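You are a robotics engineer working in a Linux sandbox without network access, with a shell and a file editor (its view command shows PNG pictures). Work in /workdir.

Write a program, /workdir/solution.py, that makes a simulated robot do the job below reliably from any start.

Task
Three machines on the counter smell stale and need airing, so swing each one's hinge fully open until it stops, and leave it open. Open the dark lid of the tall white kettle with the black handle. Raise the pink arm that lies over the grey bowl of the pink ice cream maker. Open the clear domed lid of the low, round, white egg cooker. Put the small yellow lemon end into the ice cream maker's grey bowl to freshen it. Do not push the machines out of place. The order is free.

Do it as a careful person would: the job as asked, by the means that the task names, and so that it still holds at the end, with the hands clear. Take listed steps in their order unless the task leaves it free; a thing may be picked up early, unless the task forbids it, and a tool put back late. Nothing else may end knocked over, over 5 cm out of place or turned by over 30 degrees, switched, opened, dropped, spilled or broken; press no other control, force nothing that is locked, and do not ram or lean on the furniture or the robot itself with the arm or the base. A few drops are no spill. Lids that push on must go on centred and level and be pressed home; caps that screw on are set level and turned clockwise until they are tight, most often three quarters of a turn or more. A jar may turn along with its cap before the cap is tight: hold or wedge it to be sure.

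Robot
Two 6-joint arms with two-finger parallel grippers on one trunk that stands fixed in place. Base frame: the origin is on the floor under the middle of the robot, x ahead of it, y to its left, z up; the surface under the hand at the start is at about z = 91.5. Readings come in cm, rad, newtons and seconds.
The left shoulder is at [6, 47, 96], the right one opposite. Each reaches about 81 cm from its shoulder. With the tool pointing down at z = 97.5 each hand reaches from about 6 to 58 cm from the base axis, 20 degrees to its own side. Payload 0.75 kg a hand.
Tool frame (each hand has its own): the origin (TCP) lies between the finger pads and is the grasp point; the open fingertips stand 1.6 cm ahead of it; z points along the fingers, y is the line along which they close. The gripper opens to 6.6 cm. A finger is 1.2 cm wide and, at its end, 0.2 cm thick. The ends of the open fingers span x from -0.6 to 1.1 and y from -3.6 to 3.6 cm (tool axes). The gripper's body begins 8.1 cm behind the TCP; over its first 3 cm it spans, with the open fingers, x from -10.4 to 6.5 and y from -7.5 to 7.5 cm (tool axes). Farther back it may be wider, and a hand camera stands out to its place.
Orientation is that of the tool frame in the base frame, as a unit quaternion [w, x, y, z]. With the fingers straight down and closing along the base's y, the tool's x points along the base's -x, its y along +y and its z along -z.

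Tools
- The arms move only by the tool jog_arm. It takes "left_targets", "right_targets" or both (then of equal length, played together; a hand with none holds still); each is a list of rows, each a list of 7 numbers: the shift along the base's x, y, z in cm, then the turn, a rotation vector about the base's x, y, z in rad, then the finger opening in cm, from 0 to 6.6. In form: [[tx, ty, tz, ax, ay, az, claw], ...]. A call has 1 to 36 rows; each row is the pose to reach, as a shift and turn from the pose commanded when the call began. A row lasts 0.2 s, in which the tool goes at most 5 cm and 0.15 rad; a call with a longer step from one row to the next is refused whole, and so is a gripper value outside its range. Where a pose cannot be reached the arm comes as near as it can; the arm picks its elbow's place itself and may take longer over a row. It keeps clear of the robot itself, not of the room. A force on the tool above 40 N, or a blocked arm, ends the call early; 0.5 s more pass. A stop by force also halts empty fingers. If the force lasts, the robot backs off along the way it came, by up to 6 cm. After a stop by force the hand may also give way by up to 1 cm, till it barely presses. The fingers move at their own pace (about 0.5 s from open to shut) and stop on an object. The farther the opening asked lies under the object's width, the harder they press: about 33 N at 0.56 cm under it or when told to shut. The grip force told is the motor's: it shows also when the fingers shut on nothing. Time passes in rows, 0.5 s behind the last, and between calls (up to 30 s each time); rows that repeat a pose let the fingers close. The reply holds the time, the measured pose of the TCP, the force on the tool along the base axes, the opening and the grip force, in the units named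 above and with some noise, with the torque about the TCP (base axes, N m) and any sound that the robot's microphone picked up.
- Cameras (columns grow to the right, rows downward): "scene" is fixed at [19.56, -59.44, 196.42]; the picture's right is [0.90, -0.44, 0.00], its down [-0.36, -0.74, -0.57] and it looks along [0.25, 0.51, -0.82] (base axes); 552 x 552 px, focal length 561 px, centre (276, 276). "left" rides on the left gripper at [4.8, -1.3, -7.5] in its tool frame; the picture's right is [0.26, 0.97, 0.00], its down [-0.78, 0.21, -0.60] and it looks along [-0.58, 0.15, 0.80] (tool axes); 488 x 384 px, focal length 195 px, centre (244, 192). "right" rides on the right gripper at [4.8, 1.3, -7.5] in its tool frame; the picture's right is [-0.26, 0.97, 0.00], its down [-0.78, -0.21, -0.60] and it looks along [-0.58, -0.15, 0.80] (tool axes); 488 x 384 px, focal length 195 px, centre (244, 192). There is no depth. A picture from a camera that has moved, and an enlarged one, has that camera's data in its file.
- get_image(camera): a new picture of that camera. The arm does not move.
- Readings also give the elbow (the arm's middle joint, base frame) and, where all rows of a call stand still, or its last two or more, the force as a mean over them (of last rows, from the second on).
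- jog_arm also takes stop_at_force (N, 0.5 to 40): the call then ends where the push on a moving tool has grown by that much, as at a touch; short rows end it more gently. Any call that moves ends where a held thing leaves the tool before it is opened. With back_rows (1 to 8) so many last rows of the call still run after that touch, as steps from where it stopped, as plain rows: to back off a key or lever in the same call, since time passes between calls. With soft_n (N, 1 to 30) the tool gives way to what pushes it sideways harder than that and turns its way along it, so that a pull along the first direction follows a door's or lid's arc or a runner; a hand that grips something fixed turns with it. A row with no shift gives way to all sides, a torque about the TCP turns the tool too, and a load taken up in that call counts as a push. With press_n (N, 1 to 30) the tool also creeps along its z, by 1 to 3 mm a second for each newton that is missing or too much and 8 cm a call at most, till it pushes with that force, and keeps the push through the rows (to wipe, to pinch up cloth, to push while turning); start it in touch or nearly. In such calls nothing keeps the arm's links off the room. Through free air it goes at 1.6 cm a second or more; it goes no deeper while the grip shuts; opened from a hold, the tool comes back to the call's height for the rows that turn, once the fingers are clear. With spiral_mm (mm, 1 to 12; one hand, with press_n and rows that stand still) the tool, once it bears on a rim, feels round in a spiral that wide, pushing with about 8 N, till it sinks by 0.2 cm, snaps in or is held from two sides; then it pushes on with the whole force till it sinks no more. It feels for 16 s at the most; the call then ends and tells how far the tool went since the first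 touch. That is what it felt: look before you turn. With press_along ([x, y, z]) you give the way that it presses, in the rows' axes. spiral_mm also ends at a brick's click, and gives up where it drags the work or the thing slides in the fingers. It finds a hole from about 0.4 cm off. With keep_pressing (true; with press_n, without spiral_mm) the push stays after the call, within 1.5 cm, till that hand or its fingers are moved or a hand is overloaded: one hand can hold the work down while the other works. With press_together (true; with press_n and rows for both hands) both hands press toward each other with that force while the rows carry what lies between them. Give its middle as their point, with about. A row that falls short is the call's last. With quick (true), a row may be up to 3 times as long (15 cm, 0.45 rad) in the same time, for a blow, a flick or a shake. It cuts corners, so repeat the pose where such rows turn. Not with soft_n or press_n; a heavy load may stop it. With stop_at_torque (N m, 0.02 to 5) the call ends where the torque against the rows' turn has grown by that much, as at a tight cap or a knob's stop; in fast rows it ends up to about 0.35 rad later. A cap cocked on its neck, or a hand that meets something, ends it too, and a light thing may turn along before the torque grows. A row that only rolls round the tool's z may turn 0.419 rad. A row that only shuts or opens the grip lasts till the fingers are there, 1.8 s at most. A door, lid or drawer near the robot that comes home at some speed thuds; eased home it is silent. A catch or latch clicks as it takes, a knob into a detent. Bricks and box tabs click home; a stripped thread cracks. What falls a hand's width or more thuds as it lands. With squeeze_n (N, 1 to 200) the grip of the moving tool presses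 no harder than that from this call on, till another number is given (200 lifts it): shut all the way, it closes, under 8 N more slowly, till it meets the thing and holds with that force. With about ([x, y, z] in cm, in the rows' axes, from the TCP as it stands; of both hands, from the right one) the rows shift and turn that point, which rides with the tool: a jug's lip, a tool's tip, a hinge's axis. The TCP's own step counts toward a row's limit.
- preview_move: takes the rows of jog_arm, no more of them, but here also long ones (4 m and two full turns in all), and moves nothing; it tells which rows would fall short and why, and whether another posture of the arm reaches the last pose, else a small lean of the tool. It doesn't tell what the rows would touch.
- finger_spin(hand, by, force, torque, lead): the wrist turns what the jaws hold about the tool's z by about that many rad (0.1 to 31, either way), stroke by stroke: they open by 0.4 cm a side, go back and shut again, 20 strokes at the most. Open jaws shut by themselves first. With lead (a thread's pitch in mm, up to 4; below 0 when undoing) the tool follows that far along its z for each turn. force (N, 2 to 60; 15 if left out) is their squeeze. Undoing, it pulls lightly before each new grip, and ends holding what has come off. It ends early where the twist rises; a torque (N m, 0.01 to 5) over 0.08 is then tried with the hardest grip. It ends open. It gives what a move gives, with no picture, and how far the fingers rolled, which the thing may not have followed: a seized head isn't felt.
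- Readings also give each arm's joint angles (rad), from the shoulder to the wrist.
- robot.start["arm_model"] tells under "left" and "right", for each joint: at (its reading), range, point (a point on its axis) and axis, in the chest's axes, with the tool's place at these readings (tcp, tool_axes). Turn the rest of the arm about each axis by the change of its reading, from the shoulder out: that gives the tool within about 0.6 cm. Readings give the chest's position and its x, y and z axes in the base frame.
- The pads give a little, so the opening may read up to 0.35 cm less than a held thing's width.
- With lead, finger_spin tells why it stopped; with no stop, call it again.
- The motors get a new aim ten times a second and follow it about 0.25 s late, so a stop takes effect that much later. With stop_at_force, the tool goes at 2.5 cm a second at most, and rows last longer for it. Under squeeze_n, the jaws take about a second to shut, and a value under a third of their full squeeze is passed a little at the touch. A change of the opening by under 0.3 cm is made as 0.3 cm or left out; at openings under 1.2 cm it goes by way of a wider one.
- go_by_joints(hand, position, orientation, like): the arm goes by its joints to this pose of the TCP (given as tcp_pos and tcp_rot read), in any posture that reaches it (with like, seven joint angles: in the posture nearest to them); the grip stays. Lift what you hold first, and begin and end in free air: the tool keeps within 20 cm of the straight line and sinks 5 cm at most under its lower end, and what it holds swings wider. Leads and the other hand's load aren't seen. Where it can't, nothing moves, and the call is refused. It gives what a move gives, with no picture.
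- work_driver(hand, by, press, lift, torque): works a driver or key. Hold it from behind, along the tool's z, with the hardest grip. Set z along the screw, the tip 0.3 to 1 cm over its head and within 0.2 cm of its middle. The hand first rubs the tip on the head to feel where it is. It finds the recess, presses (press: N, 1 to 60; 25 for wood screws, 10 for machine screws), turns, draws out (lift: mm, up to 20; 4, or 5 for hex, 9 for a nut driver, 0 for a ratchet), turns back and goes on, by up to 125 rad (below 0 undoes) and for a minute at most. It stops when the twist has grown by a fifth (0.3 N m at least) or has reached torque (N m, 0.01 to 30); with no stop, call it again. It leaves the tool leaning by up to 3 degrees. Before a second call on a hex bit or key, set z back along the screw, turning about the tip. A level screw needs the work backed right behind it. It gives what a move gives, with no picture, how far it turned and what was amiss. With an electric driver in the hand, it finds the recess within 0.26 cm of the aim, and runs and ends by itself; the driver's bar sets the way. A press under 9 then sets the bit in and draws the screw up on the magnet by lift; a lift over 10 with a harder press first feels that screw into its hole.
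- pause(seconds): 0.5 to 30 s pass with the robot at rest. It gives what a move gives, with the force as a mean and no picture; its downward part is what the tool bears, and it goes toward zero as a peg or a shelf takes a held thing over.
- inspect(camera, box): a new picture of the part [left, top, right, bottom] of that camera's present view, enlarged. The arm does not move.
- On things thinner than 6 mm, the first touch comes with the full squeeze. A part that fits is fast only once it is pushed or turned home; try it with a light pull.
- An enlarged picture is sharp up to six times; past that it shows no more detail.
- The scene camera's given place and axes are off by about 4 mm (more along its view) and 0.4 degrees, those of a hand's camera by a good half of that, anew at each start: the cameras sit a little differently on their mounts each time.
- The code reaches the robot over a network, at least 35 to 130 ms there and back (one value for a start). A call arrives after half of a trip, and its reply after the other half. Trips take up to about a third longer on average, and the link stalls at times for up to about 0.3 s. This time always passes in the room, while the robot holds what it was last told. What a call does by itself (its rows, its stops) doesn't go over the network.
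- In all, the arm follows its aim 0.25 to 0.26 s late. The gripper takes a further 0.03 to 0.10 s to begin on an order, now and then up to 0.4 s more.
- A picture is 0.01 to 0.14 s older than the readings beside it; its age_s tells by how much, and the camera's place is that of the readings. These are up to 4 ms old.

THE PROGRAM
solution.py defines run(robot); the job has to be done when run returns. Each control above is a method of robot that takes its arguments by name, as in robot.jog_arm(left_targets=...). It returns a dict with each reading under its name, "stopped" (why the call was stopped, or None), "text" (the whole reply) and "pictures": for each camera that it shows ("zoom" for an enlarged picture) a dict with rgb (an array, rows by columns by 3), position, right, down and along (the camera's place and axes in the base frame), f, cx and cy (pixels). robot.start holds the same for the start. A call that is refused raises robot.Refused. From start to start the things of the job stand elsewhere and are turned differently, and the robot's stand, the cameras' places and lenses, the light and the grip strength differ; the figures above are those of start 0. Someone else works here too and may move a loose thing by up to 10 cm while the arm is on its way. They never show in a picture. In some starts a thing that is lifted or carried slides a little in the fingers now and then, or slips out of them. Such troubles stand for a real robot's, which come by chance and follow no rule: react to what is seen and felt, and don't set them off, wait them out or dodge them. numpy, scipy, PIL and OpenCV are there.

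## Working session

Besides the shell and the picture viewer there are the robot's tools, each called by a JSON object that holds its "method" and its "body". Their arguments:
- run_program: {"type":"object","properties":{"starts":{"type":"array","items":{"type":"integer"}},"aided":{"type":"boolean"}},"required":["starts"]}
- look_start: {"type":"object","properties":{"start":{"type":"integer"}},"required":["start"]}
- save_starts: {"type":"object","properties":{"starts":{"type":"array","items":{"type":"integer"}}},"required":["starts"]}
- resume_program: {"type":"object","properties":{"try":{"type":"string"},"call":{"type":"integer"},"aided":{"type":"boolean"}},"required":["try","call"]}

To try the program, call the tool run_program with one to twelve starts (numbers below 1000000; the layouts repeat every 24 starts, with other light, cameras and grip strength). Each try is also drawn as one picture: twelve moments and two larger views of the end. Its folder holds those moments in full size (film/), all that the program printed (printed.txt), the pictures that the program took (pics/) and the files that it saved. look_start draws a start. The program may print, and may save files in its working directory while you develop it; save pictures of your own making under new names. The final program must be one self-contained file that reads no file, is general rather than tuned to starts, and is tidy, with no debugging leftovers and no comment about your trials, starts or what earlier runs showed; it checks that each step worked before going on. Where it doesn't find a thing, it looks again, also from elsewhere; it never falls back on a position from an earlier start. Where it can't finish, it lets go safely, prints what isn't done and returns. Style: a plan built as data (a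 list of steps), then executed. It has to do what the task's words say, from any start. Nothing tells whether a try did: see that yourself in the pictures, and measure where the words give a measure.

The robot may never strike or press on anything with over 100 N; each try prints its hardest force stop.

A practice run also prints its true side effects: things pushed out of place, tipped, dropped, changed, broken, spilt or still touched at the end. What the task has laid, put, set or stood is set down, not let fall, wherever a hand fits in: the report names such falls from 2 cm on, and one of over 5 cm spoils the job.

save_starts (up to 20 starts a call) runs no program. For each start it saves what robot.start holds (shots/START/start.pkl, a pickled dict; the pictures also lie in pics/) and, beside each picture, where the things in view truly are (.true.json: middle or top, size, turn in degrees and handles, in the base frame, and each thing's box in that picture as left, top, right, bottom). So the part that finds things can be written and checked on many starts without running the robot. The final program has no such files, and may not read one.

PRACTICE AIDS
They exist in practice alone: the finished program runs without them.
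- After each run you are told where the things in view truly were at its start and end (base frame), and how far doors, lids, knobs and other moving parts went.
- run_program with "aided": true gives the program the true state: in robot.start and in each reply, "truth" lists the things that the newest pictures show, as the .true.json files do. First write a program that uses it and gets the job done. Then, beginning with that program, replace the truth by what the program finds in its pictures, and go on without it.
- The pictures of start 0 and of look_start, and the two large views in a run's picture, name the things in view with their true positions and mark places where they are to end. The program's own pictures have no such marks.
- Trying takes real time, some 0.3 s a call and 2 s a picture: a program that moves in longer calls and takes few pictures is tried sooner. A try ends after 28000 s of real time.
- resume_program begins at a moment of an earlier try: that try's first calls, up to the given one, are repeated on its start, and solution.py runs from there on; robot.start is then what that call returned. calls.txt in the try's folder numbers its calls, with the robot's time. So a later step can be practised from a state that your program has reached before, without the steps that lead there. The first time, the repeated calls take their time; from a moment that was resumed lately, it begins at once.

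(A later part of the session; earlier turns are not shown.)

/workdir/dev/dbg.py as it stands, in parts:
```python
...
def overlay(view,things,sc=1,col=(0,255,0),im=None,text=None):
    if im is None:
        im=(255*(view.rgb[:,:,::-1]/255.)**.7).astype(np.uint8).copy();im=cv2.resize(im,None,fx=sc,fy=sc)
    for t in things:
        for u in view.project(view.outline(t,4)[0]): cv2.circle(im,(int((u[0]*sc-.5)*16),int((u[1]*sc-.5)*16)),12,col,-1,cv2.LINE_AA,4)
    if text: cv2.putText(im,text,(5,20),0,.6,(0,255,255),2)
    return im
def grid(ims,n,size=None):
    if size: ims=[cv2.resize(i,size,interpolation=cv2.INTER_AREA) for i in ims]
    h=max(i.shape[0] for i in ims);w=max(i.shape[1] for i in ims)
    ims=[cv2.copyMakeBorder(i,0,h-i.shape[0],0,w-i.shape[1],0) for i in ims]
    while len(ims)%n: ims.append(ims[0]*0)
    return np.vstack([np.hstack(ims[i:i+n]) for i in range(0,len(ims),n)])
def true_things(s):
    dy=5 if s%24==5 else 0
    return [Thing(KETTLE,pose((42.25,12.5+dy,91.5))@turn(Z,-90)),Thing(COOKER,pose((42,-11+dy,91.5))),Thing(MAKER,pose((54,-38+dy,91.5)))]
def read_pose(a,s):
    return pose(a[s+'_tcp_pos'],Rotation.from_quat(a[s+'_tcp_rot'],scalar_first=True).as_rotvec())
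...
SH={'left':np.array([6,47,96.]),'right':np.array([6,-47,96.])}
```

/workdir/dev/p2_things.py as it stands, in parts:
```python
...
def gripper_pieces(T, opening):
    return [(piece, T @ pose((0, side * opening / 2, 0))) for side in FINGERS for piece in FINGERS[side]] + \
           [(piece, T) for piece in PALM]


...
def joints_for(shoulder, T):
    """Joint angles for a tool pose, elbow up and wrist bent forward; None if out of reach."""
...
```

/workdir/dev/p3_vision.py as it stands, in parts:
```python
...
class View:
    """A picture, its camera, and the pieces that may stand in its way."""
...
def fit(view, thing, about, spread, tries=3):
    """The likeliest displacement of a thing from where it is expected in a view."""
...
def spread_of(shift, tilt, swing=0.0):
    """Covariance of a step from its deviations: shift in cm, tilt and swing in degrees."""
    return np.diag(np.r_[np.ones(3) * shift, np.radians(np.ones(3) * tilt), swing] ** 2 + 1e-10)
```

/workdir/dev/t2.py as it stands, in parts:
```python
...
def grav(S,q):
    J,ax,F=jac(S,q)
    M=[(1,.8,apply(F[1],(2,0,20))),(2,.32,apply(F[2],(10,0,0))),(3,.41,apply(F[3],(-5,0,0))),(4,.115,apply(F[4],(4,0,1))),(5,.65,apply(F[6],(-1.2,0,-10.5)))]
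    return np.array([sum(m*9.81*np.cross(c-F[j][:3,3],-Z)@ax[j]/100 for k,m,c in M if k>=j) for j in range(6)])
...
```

View /workdir/view/z.png

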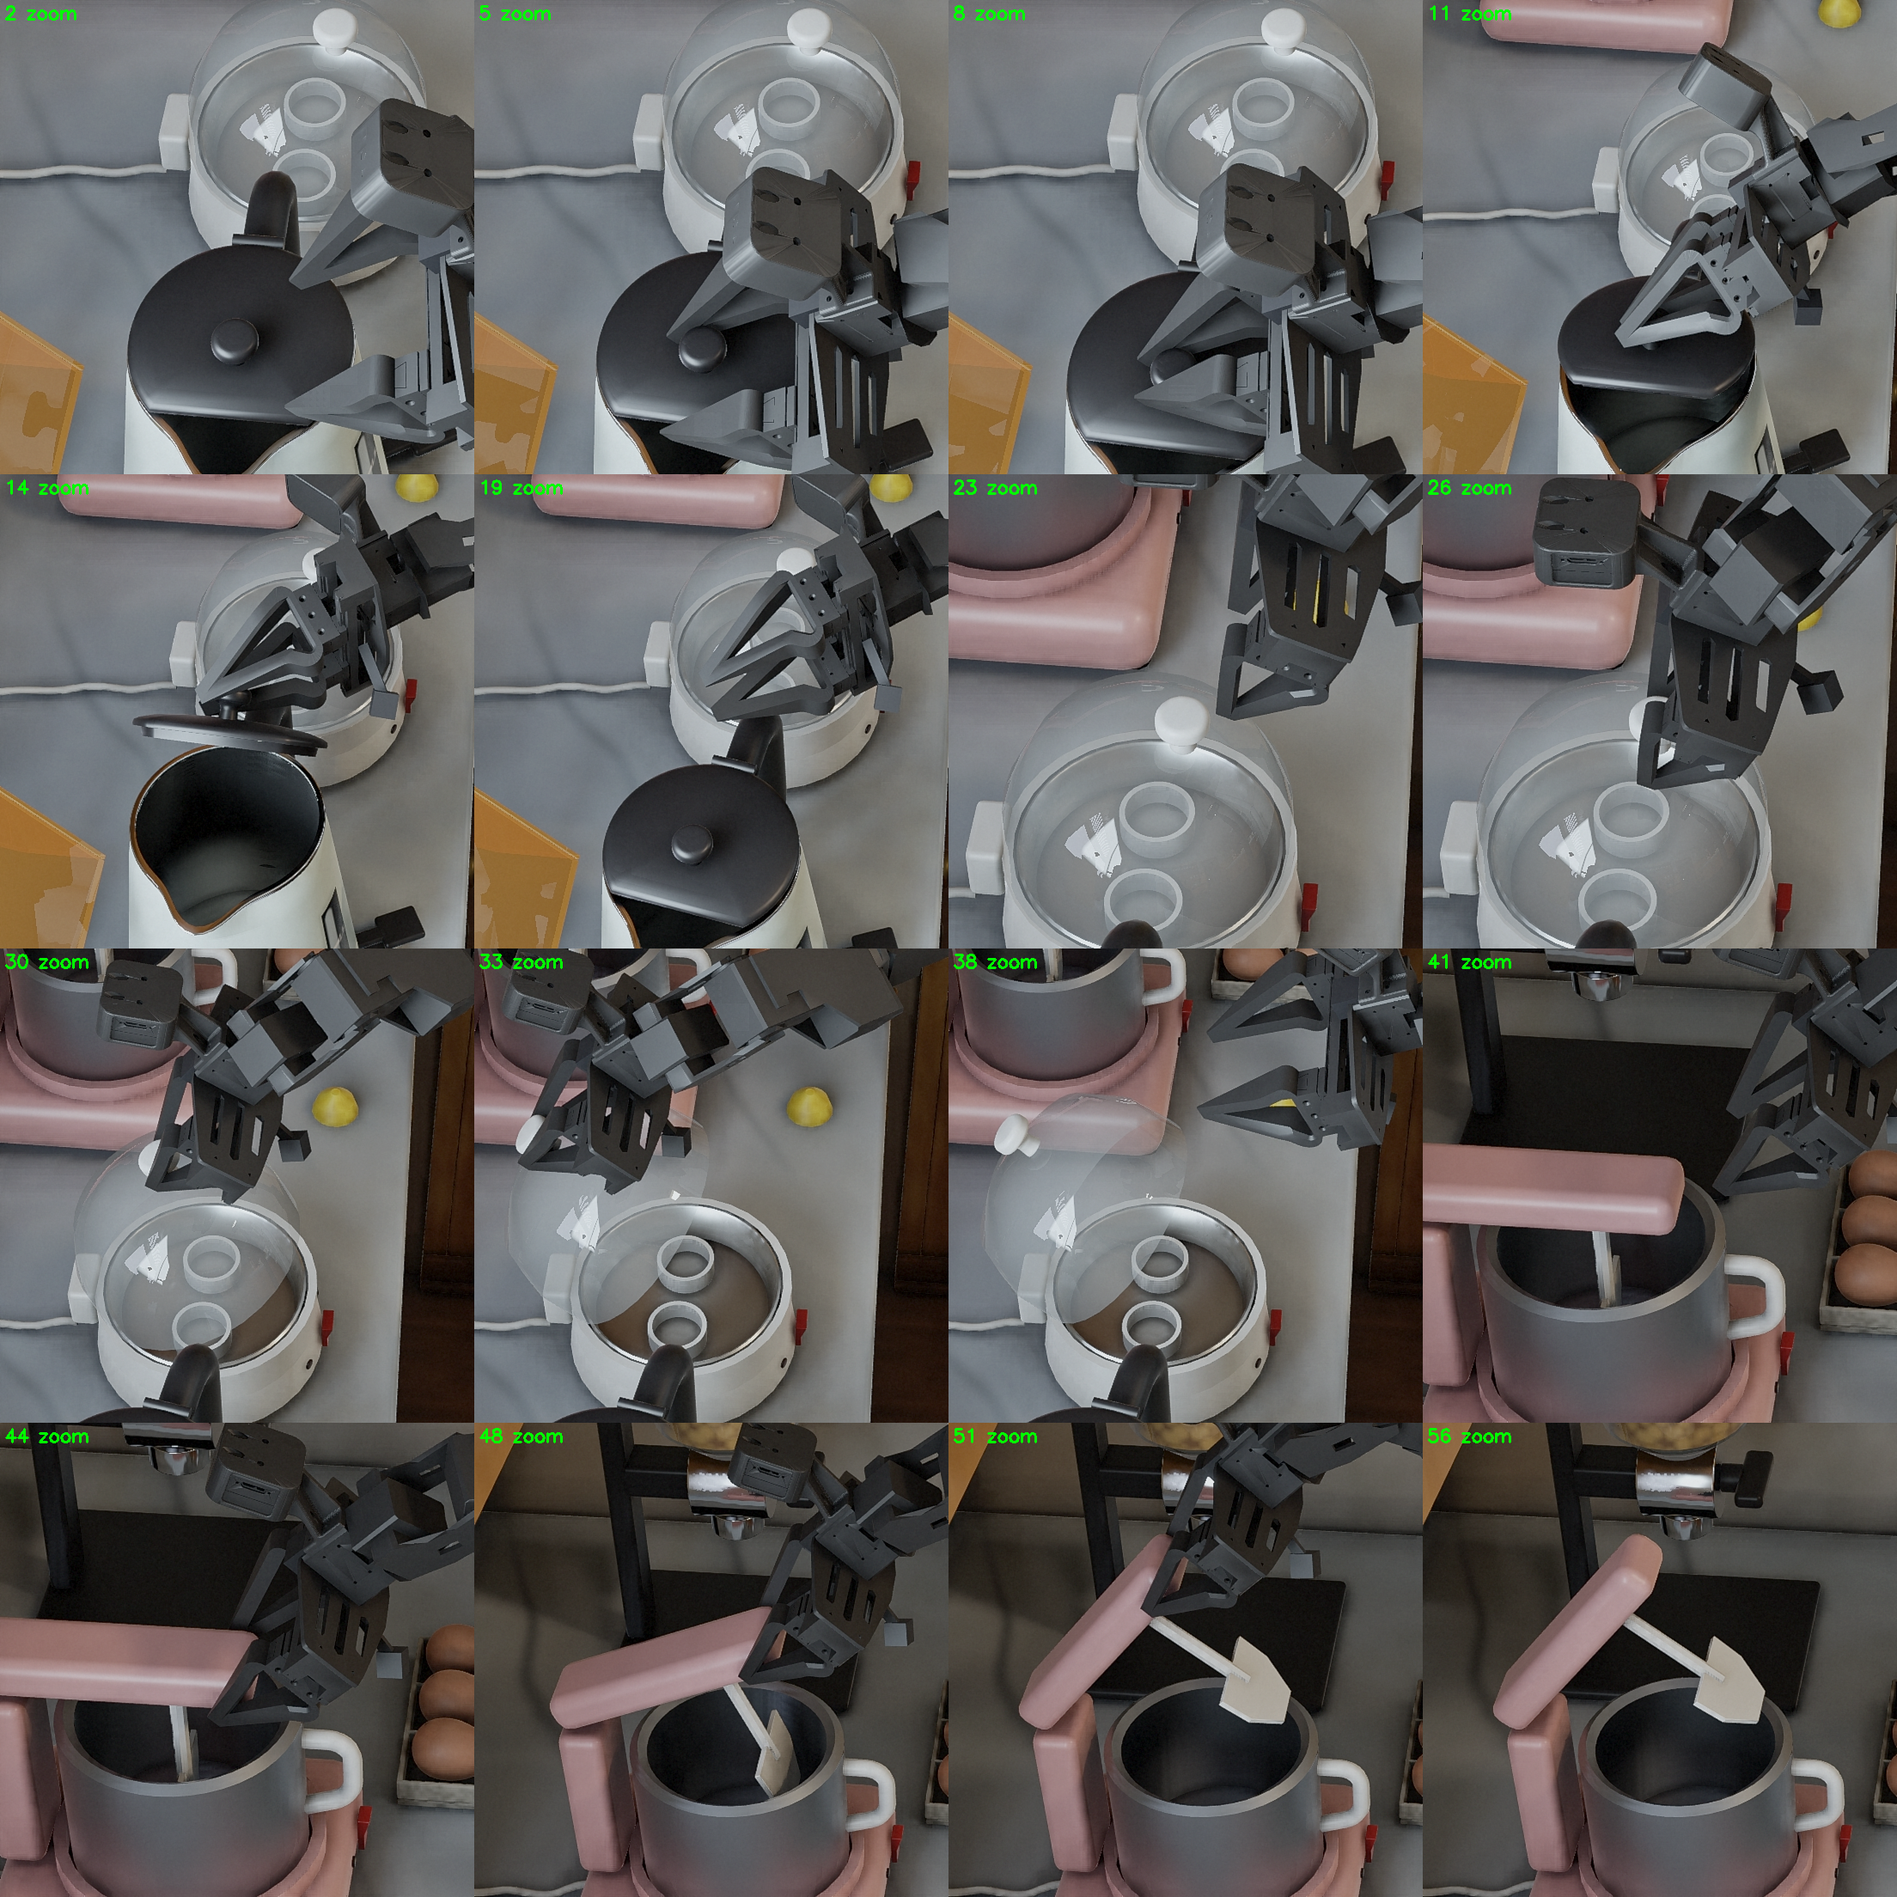

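```bash
cd /workdir/dev; cat > t3.py <<'EOF'
exec(open('t2.py').read().split("if __name__")[0])
for s in (21,2):
    E=pickle.load(open(f'err{s}.pkl','rb'))
    for side in('left','right'):
        D=[e for e in E if e['side']==side];S=SH[side]
        err=np.array([e['q']-joints_for(S,e['cmd']) for e in D]);dq=np.array([e['dq'] for e in D]);g=np.array([grav(S,e['q']) for e in D])
        print(s,side,'mean',np.degrees(err.mean(0)),'sd',np.degrees(err.std(0)))
        for j in range(6):
            A=np.c_[np.ones(len(D)),np.tanh(dq[:,j]/.02),g[:,j]-g[:,j].mean()]
            x=np.linalg.lstsq(A,np.degrees(err[:,j]),rcond=1e-3)[0]
            print('   j',j,x,'res %.2f'%(np.degrees(err[:,j])-A@x).std(),'g %.2f %.2f'%(g[:,j].mean(),g[:,j].std()))
EOF
OMP_NUM_THREADS=1 python3 t3.py
```

```text
21 left mean [-0.19  0.61  0.27  0.19 -0.17 -0.08] sd [0.18 0.94 0.52 0.35 0.42 0.29]
   j 0 [-0.2  -0.03  0.  ] res 0.18 g 0.00 0.00
   j 1 [ 0.73 -1.01  0.18] res 0.24 g 4.99 0.91
   j 2 [ 0.27 -0.49  0.33] res 0.32 g 3.55 0.34
   j 3 [ 0.22 -0.2  -1.51] res 0.28 g -0.11 0.17
   j 4 [-0.17 -0.36 -0.59] res 0.26 g 0.33 0.11
   j 5 [-0.08 -0.21 13.05] res 0.18 g 0.00 0.01
21 right mean [ 0.11  0.56  0.32 -0.12  0.01 -0.04] sd [0.26 0.83 0.56 0.36 0.4  0.37]
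   j 0 [ 0.12 -0.14  0.  ] res 0.22 g 0.00 0.00
   j 1 [ 0.62 -0.95  0.27] res 0.18 g 4.22 1.11
   j 2 [ 0.31 -0.58  0.74] res 0.22 g 3.79 0.16
   j 3 [-0.13 -0.19 -0.93] res 0.27 g 0.10 0.28
   j 4 [-0.01 -0.41 -1.94] res 0.17 g 0.30 0.12
   j 5 [-0.04 -0.26  3.48] res 0.26 g -0.00 0.01
2 left mean [-0.13  0.64  0.34  0.12 -0.18 -0.07] sd [0.17 0.84 0.51 0.31 0.36 0.28]
   j 0 [-0.14 -0.09  0.  ] res 0.15 g 0.00 0.00
   j 1 [ 0.73 -0.84 -0.01] res 0.21 g 4.99 0.90
   j 2 [ 0.34 -0.4   0.02] res 0.31 g 3.55 0.34
   j 3 [ 0.15 -0.17 -1.2 ] res 0.27 g -0.11 0.17
   j 4 [-0.18 -0.19  0.65] res 0.27 g 0.33 0.11
   j 5 [-0.07 -0.16 14.75] res 0.21 g 0.00 0.01
2 right mean [ 0.07  0.53  0.39 -0.06 -0.07  0.02] sd [0.37 0.8  0.42 0.44 0.35 0.42]
   j 0 [ 0.08 -0.14  0.  ] res 0.34 g 0.00 0.00
   j 1 [ 0.59 -0.91  0.22] res 0.16 g 4.22 1.10
   j 2 [ 0.39 -0.38 -0.1 ] res 0.16 g 3.79 0.16
   j 3 [-0.08 -0.27 -1.46] res 0.23 g 0.10 0.28
   j 4 [-0.08 -0.32 -1.48] res 0.20 g 0.30 0.12
   j 5 [ 0.02 -0.2   6.28] res 0.37 g -0.00 0.01
```

```bash
cd /workdir/dev; cat > t4.py <<'EOF'
exec(open('t2.py').read().split("if __name__")[0])
ims=[]
for s in (21,2):
    L=pickle.load(open(f'../runs/007_start{s}/log.pkl','rb'));TH={t.shape.name:t for t in true_things(s)}
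    for i,l in list(enumerate(L))[:22:4]:
        T=read_pose(l['a'],l['side']);t=TH[l['t']]
        v=View(l['p'],gripper_pieces(T,6.6))
        f=fit(v,t,T[:3,3],spread_of(.8,3.5))
        ims.append(overlay(v,[f.thing],sc=1.3,text=f'{s} {i} {f.score:.2f}'))
cv2.imwrite('../view/z.png',grid(ims,3))
EOF
OMP_NUM_THREADS=1 python3 t4.py
```

```text
(no output)
```

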